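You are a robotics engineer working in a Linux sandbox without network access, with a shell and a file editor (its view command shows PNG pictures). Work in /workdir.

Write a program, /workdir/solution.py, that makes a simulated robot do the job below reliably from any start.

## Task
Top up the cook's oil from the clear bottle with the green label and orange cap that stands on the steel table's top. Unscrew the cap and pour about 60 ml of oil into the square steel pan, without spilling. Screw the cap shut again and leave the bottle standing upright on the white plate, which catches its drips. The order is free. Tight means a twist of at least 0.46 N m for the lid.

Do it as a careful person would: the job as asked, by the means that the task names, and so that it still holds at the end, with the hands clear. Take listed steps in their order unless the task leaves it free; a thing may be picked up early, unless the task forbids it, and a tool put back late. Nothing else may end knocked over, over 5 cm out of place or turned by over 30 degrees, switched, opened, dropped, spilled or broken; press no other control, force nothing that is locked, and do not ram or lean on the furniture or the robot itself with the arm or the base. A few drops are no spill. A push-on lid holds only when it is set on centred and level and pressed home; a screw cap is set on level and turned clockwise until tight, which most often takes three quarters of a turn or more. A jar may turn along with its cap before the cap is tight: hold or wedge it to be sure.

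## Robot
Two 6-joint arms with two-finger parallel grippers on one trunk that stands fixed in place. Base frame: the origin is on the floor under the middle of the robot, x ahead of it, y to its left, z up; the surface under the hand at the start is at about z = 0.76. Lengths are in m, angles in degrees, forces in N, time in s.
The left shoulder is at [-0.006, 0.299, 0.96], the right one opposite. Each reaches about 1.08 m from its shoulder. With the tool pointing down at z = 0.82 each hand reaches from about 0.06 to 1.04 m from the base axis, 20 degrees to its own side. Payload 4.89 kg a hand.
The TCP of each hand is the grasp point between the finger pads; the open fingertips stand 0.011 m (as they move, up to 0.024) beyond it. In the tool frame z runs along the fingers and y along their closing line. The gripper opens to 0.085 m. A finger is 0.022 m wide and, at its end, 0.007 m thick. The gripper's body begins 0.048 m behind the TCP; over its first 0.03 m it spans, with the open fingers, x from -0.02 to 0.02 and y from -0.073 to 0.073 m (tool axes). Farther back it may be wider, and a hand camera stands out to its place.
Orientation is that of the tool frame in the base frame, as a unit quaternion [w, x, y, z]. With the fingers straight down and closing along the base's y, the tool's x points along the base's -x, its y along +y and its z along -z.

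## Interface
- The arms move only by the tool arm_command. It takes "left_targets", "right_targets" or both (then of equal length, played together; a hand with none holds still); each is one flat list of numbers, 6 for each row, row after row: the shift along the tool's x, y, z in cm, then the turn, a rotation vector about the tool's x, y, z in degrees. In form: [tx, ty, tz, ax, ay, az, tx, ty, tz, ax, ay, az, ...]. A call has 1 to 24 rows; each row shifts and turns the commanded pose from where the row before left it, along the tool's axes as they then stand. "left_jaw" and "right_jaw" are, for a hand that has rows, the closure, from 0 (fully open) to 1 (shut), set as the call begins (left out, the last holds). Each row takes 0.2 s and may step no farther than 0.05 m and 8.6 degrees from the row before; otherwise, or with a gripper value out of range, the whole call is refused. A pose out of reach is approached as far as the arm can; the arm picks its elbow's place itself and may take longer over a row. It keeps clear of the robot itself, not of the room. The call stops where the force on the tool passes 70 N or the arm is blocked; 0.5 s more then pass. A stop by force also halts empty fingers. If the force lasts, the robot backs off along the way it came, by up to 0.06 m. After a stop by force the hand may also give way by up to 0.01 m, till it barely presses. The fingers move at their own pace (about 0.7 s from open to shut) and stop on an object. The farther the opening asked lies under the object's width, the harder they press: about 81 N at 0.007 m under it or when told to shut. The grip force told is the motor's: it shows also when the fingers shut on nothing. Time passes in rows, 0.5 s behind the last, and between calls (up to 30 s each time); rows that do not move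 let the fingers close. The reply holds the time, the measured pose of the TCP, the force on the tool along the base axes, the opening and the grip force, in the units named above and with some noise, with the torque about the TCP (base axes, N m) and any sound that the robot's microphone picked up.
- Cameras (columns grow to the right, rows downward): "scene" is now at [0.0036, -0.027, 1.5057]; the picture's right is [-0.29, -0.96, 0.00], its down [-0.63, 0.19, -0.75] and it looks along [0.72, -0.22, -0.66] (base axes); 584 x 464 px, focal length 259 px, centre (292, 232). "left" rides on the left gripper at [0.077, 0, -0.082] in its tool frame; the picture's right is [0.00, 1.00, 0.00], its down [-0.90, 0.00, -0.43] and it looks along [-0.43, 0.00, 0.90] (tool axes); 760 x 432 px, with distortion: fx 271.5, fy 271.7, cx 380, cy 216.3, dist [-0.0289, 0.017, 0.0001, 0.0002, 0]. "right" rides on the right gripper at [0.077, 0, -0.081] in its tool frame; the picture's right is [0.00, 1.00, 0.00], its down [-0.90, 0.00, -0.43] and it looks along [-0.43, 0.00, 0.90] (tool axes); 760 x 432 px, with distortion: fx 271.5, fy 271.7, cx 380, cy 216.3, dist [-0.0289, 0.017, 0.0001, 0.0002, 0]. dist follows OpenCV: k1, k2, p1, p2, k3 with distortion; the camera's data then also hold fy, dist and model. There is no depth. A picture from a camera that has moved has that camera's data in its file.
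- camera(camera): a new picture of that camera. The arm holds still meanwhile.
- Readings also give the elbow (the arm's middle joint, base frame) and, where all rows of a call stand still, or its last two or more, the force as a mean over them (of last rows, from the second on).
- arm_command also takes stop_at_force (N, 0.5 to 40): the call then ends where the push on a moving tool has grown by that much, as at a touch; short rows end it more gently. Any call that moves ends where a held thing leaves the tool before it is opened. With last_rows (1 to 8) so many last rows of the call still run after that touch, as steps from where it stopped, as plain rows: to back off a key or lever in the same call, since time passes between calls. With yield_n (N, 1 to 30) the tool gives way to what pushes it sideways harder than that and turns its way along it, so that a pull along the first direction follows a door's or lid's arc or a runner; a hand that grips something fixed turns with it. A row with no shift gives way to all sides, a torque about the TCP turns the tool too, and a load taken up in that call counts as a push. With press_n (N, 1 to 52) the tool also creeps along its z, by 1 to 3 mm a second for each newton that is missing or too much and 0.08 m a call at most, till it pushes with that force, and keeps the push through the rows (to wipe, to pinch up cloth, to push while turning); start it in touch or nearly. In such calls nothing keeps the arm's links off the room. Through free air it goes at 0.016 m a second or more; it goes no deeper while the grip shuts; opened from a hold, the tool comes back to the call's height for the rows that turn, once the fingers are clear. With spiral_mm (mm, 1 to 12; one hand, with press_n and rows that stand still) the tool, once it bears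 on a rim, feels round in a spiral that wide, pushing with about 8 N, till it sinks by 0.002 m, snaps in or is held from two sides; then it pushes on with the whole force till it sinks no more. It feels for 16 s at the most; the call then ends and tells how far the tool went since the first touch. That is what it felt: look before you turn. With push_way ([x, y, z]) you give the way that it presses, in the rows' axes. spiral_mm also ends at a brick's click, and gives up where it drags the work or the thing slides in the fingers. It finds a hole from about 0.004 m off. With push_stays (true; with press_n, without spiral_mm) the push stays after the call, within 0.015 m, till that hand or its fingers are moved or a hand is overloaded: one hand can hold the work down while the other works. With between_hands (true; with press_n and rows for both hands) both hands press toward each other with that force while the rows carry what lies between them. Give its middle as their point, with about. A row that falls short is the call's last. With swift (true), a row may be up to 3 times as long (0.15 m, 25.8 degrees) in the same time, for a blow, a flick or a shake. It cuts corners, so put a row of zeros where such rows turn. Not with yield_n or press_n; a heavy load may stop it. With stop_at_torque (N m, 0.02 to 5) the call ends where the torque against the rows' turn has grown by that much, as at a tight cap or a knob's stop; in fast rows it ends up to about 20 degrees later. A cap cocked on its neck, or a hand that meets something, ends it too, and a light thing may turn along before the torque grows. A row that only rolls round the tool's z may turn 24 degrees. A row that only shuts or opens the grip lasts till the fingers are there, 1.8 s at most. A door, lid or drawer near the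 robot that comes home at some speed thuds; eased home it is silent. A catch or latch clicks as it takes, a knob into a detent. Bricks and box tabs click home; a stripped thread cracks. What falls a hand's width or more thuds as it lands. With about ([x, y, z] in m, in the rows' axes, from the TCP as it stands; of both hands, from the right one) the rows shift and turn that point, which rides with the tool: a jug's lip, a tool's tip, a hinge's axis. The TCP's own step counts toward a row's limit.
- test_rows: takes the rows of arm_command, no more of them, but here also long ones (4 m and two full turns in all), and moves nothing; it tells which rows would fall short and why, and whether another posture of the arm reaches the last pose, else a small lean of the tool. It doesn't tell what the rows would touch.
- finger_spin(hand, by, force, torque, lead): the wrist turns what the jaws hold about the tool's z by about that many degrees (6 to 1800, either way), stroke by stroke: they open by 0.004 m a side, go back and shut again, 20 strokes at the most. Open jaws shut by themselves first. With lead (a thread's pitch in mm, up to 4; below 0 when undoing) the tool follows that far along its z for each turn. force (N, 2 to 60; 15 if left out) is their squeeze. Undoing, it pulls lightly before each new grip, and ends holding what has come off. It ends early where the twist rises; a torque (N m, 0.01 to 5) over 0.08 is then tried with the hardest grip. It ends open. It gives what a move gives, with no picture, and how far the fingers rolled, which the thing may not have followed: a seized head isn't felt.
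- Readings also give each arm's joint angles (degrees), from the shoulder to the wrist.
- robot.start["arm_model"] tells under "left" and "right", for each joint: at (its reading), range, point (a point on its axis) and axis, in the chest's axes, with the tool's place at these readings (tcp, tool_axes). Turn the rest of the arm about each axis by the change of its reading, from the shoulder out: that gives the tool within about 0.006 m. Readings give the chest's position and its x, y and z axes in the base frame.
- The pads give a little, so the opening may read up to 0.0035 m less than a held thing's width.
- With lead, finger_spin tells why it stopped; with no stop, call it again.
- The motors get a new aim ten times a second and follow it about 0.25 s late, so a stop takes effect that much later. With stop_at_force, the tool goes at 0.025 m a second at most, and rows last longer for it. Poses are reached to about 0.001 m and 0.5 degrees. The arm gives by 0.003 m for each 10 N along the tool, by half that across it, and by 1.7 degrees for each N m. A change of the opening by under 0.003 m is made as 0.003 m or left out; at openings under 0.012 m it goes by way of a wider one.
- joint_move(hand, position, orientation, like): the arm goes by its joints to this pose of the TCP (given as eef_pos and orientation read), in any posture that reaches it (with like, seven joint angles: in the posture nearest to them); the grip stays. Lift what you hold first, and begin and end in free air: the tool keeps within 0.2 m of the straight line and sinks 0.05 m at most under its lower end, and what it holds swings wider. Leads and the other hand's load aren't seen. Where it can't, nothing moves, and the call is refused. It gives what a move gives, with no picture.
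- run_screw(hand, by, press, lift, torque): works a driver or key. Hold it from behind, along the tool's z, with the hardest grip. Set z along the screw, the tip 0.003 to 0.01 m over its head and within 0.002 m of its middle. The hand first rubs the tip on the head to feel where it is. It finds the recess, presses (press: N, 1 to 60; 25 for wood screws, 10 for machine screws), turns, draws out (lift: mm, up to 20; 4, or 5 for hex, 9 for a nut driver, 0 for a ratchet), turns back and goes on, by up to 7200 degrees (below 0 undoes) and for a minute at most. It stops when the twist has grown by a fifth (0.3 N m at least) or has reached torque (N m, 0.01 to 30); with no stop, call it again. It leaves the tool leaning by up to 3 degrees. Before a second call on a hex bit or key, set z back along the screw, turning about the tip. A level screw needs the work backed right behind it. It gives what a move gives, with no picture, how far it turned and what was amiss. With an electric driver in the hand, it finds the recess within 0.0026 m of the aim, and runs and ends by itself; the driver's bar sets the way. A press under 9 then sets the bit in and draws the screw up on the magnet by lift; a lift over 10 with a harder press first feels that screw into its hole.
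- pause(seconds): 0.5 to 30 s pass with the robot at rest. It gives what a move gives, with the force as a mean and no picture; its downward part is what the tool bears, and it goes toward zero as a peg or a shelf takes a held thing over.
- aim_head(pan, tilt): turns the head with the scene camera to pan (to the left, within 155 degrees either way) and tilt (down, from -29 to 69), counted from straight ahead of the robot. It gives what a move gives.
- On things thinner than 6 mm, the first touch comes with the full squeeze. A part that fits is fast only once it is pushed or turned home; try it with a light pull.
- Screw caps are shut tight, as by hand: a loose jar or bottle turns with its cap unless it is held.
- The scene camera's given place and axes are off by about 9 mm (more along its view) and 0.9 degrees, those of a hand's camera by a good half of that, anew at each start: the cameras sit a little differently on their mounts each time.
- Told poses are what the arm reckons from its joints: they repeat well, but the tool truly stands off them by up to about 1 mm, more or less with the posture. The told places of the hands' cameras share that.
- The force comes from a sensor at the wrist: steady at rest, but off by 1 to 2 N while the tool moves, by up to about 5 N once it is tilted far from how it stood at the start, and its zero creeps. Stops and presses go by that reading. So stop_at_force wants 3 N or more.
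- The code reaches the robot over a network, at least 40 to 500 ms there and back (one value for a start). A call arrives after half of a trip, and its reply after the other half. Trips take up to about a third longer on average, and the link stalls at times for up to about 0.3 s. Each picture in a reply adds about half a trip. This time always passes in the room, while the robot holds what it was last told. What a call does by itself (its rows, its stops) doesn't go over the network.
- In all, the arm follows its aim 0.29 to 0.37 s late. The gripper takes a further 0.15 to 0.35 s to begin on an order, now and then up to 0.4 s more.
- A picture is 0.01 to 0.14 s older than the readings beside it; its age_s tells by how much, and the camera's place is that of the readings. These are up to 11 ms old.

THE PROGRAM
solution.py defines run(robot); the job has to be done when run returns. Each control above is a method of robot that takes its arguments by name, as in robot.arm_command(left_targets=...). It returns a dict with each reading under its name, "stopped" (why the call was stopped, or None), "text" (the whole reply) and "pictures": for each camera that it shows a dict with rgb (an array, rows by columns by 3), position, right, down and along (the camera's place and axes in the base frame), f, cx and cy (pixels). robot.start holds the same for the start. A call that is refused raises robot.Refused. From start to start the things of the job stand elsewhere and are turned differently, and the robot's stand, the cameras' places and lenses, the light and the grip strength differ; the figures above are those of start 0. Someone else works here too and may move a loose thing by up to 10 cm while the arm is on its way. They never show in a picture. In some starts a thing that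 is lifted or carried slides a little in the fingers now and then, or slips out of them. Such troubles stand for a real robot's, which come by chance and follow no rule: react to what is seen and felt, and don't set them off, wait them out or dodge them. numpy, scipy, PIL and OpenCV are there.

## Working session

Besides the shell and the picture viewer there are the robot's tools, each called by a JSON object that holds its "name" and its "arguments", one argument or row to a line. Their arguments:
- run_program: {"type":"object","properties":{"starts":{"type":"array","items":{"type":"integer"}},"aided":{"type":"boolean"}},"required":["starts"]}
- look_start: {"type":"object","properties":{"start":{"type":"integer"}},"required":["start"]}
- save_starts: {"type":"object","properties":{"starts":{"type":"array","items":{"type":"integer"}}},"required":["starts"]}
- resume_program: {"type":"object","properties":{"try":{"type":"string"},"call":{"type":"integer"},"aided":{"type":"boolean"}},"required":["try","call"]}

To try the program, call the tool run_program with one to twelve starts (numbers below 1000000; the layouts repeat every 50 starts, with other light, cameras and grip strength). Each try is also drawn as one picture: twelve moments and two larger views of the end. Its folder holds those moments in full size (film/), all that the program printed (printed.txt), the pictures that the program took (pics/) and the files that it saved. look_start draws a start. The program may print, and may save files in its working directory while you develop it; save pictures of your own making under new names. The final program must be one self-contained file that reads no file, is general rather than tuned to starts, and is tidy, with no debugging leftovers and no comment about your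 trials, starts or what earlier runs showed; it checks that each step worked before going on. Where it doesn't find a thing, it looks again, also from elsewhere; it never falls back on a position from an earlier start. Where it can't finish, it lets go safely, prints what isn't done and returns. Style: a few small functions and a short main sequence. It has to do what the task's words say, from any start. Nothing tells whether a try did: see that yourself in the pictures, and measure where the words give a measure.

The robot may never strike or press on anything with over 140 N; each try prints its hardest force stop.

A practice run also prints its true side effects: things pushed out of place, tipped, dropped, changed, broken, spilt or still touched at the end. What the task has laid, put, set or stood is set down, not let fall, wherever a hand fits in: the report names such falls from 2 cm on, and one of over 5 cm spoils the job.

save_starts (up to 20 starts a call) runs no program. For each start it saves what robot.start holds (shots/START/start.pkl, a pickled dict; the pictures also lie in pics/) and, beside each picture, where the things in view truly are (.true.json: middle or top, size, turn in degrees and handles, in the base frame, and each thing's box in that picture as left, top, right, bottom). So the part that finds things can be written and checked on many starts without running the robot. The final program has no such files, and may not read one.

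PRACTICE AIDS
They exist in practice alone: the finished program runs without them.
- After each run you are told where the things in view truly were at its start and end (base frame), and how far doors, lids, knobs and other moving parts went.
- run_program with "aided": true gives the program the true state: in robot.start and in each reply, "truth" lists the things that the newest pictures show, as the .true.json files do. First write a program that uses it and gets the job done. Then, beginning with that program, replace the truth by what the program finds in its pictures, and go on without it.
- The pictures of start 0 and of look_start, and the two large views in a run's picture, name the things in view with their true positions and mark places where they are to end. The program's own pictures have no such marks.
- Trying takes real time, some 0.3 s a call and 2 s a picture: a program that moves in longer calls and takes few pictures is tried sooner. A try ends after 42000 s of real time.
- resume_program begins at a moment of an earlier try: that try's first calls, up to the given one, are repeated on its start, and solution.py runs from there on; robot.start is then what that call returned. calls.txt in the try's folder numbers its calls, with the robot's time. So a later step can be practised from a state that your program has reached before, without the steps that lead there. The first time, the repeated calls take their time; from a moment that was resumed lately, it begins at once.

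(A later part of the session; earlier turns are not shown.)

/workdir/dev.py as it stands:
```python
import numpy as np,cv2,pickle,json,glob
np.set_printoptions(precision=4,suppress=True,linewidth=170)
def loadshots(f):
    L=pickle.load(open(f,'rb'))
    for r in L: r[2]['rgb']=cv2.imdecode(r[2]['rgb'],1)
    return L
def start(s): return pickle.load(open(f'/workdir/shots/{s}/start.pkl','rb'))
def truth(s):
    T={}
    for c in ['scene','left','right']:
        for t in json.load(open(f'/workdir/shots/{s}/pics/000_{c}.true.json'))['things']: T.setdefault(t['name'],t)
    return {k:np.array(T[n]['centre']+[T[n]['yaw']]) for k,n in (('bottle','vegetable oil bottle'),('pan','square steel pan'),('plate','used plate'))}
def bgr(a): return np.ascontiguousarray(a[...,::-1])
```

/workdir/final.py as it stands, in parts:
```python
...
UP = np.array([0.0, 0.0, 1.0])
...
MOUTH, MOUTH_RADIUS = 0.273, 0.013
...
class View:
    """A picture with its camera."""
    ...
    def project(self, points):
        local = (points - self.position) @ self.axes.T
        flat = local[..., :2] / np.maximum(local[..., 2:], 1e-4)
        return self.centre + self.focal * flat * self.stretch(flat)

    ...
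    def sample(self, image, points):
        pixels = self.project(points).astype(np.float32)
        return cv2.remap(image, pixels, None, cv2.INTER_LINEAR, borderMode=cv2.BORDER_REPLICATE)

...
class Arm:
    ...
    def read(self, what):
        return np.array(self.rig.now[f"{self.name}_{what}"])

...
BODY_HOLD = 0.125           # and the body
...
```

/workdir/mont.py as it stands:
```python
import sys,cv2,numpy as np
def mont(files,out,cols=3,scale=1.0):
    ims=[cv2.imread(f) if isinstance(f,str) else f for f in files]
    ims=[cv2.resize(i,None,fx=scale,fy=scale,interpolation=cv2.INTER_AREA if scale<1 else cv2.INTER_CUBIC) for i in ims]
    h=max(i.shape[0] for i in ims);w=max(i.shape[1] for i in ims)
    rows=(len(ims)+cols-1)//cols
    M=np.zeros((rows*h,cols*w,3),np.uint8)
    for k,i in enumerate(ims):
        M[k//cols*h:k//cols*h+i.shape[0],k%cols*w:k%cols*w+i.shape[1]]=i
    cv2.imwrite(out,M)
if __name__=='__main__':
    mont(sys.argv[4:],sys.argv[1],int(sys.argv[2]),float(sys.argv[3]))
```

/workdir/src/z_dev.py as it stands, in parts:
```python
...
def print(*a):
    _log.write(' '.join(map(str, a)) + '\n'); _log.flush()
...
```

View /workdir/v/m.png

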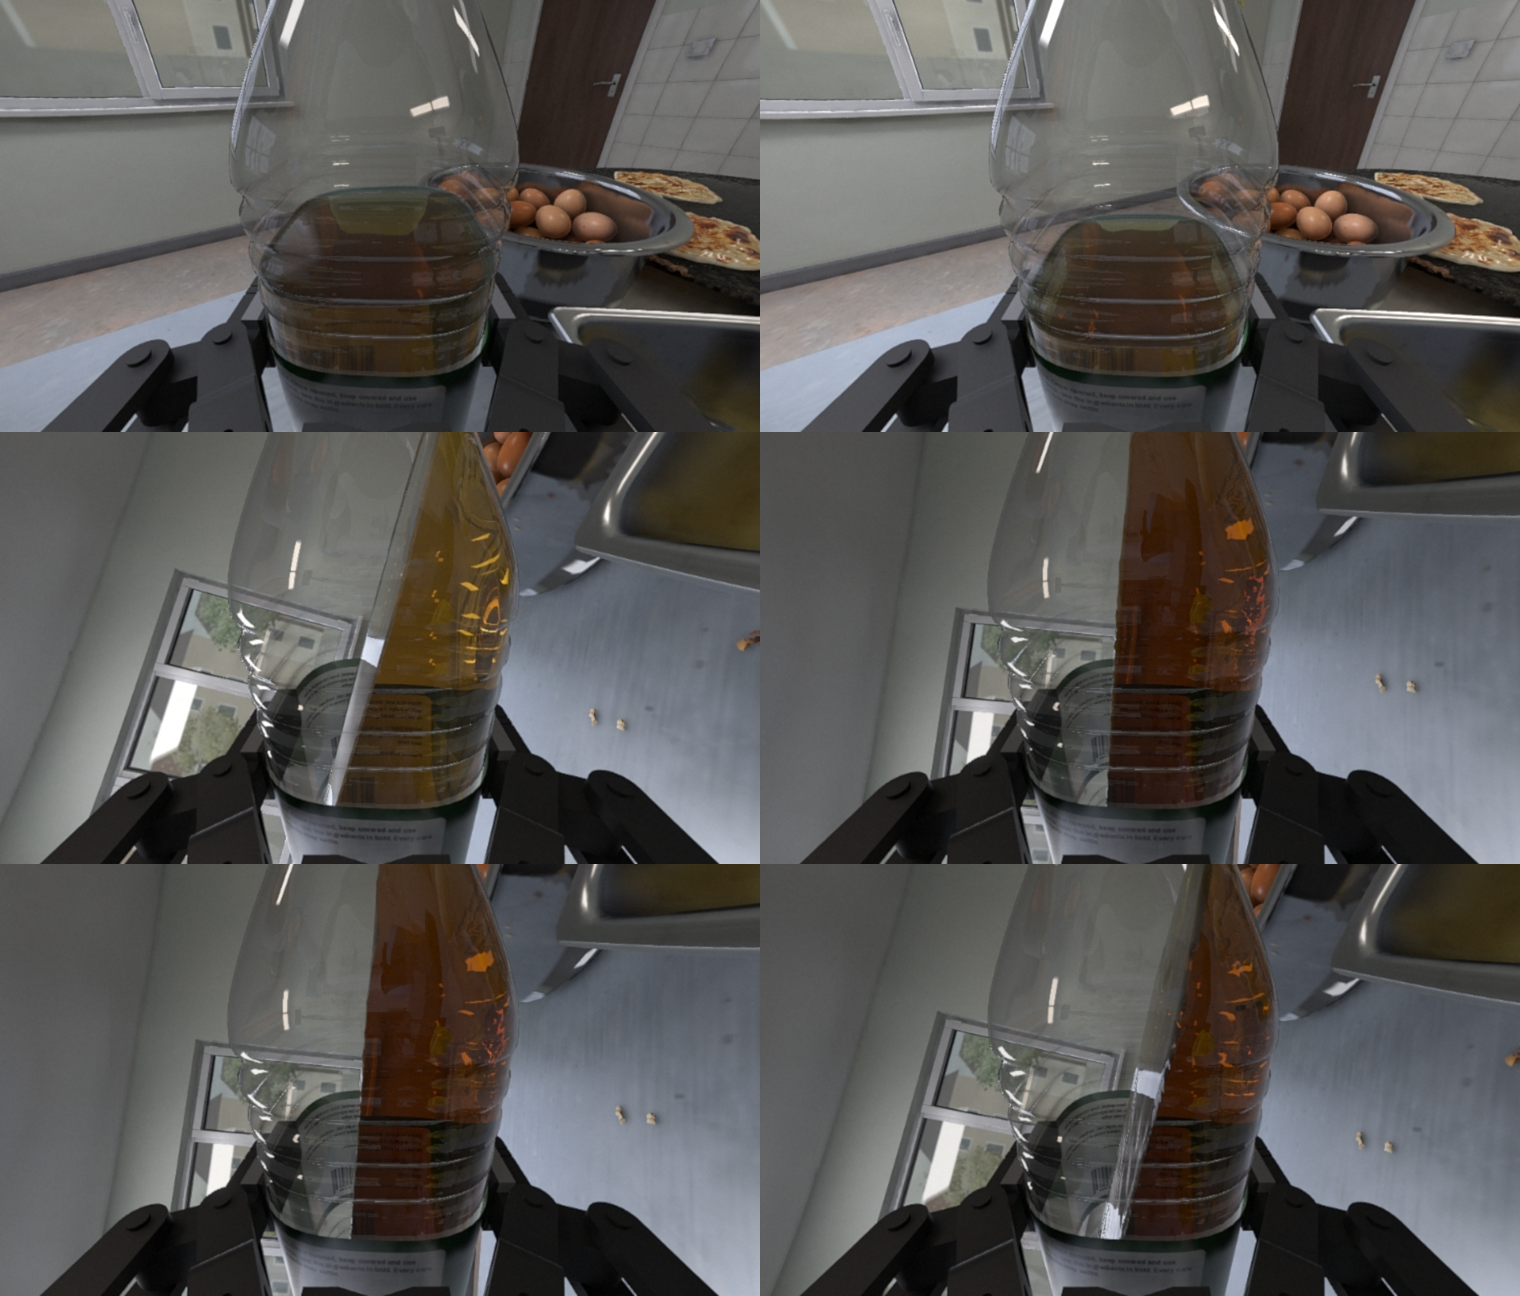

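```bash
cd /workdir; python3 -c "
from dev import *
from mont import mont
exec(open('final.py').read())
ims=[]
for s,ids in ((0,(4,5,6,7)),(13,(4,5,6,7)),(5,(5,6,7,11,27,28,31,32))):
    L=loadshots(f'runs/009_start{s}/shots.pkl')
    for i in ids:
        v=View(L[i][2]); b=[t for t in L[i][3] if 'bottle' in t['name']][0]['centre']
        p=v.project(np.array([b[0],b[1],1.03])).astype(int)
        im=cv2.copyMakeBorder(bgr(v.rgb),100,100,100,100,0)[p[1]+10:p[1]+190,p[0]+10:p[0]+190]
        ims.append(im)
mont(ims,'v/m.png',8,1.0)
"
```

```text
(no output)
```

View /workdir/v/m.png

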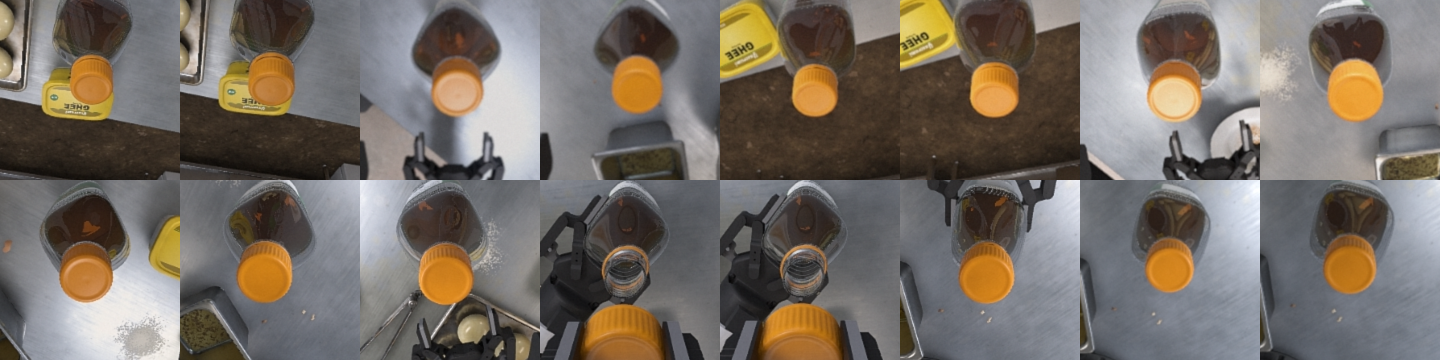

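```bash
cd /workdir; cat > t6.py <<'E'
from dev import *
from mont import mont
exec(open('final.py').read())
L=loadshots('runs/009_start5/shots.pkl')
ims=[]
for i,dep in ((10,0.0),(10,0.038),(14,0.038)):
    v=View(L[i][2]); b=np.array([t for t in L[i][3] if 'bottle' in t['name']][0]['centre'])
    now=L[i][4]; ax=Rotation.from_quat(np.roll(now['left_orientation'],-1)).as_matrix()
    foot=b[2]-0.1365
    S,Y=np.meshgrid(np.arange(0.29,-0.01,-0.0004),np.arange(-0.07,0.07,0.0004),indexing='ij')
    P=np.array([b[0],b[1],foot])+S[...,None]*UP+Y[...,None]*ax[:,1]-dep*ax[:,2]
    im=bgr(v.sample(v.rgb,P)); im=np.clip(im*1.4,0,255).astype(np.uint8)
    for s in np.arange(0,0.29,0.01):
        r=int(round((0.29-s)/0.0004)); cv2.line(im,(0,r),(12,r),(0,0,255)); cv2.putText(im,f'{s*1000:.0f}',(14,r+4),0,0.35,(0,255,255))
    for y in np.arange(-0.04,0.041,0.01):
        c=int(round((y+0.07)/0.0004))
        for r in range(0,750,25): im[r:r+2,c]=(0,0,255)
    ims.append(im)
mont(ims,'v/m.png',3,1.2)
E
python3 t6.py
```

```text
(no output)
```

View /workdir/v/m.png

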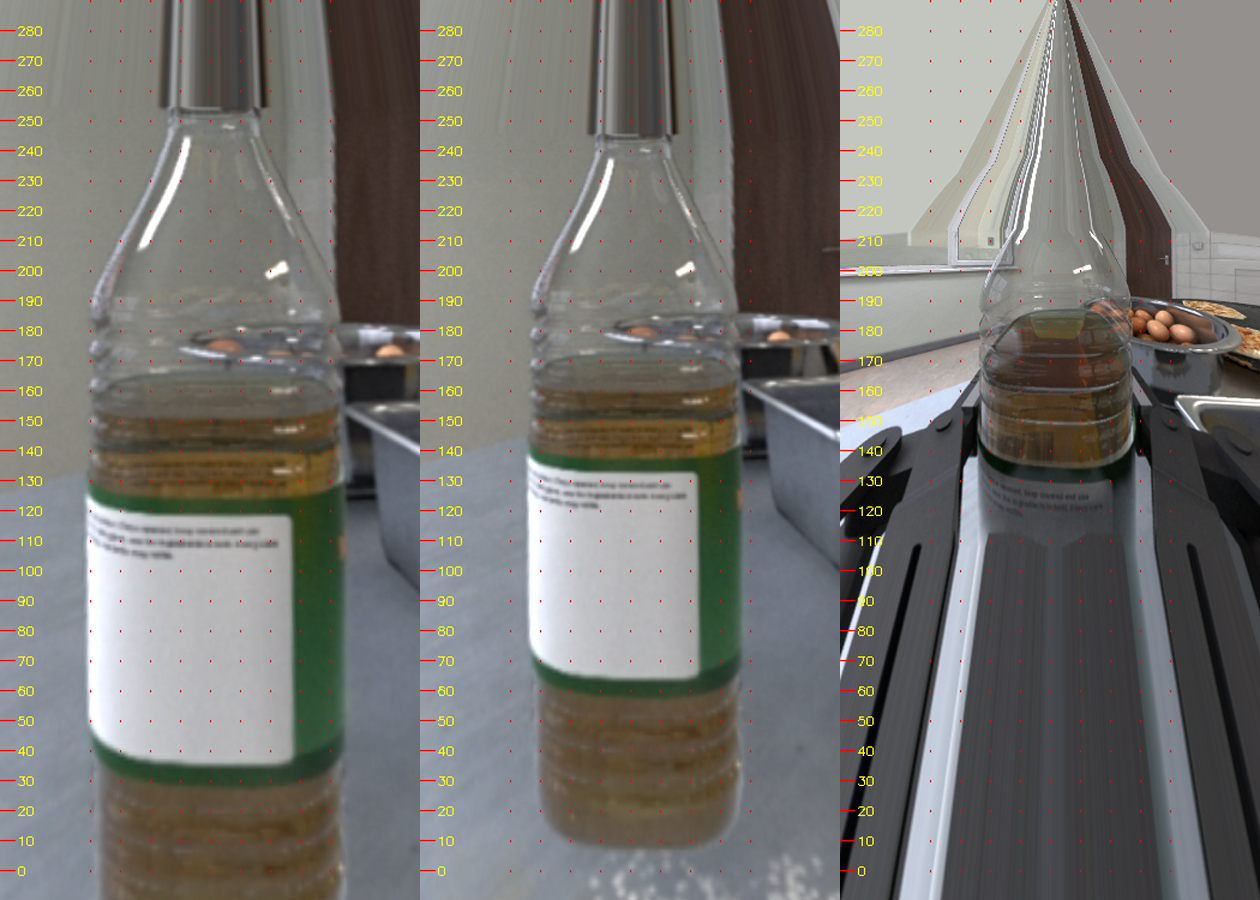

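```bash
cd /workdir; cat > g1.py <<'E'
from dev import *
from mont import mont
exec(open('final.py').read())
PROFILE=([0,0.008,0.02,0.19,0.2,0.24,0.25,0.273],[0.028,0.036,0.038,0.038,0.0355,0.016,0.013,0.012])
def pose(now,h): return np.array(now[h+'_eef_pos']),Rotation.from_quat(np.roll(now[h+'_orientation'],-1)).as_matrix()
def level(view,tip,axes,dbg=None,near=0.0):
    S,Y=np.meshgrid(np.arange(0.142,0.205,0.001),np.arange(-0.024,0.024,0.0001),indexing='ij')
    W=np.interp(S,*PROFILE)+near
    Z=W*(1-np.minimum(np.abs(Y/W),1)**4)**0.25
    P=tip+np.stack([S-BODY_HOLD,Y,-Z],-1)@axes.T
    im=view.sample(view.rgb.astype(np.float32),P)
    r,g,b=cv2.split(im)
    amber=np.clip((r-b)/(r+b+10),0,1)
    z=P[...,2]-tip[2]
    hs=np.arange(-0.02,0.04,0.0001)
    idx=np.round((z-hs[0])/0.0001).astype(int).clip(0,len(hs)-1)
    n=np.bincount(idx.ravel(),minlength=len(hs)); a=np.bincount(idx.ravel(),amber.ravel(),len(hs))
    k=np.ones(12)
    N=np.convolve(n,k,'same');A=np.convolve(a,k,'same')
    m=A/np.maximum(N,1); sc=np.where((np.roll(N,6)>200)&(np.roll(N,-6)>200),np.roll(m,6)-np.roll(m,-6),0)
    j=sc.argmax()
    if dbg is not None:
        o=bgr(np.clip(im*1.5,0,255).astype(np.uint8)); o=cv2.resize(o,None,fx=1,fy=4); zz=cv2.resize(z,None,fx=1,fy=4)
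        o[(np.abs(zz-hs[j])<0.0001)&(np.arange(len(o))[:,None]%16<4)]=(0,255,0); dbg.append(o[::-1])
    return hs[j],sc[j]
g=np.arange(-0.039,0.04,0.002)
S,Y,Z=np.meshgrid(np.arange(0.001,0.273,0.002),g,g,indexing='ij')
ins=Y**4+Z**4<np.interp(S,*PROFILE)**4
PTS=np.stack([S[ins]-BODY_HOLD,Y[ins],Z[ins]],-1)
def volume(h,axes): return np.clip((h-PTS@axes[2])/0.002+0.5,0,1).sum()*0.008
if __name__=='__main__':
    L=loadshots('runs/009_start5/shots.pkl'); D=[]
    print(len(PTS)*0.008)
    for i in (15,16,17,18,19,20,21,22,24):
        v=View(L[i][2]); tip,ax=pose(L[i][4],'left'); h,sc=level(v,tip,ax,D)
        t=np.arccos(ax[2,0]); lip=(MOUTH-BODY_HOLD)*np.cos(t)-MOUTH_RADIUS*np.sin(t)
        print(i,round(np.degrees(t),2),round(h*1000,1),round(sc,2),round(volume(h,ax),1),'lip',round(lip*1000,1))
    mont(D,'v/m.png',3,1)
E
python3 g1.py
```

```text
1178.752
15 60.97 20.5 0.11 867.0 lip 60.5
16 67.29 17.8 0.15 866.8 lip 45.1
17 72.8 15.9 0.16 865.9 lip 31.4
18 79.45 13.4 0.17 840.3 lip 14.3
19 83.52 10.8 0.23 791.6 lip 3.8
20 83.52 10.4 0.2 784.4 lip 3.8
21 83.52 9.8 0.22 773.6 lip 3.8
22 83.52 9.6 0.24 770.0 lip 3.8
24 75.6 10.1 0.21 789.7 lip 24.2
```

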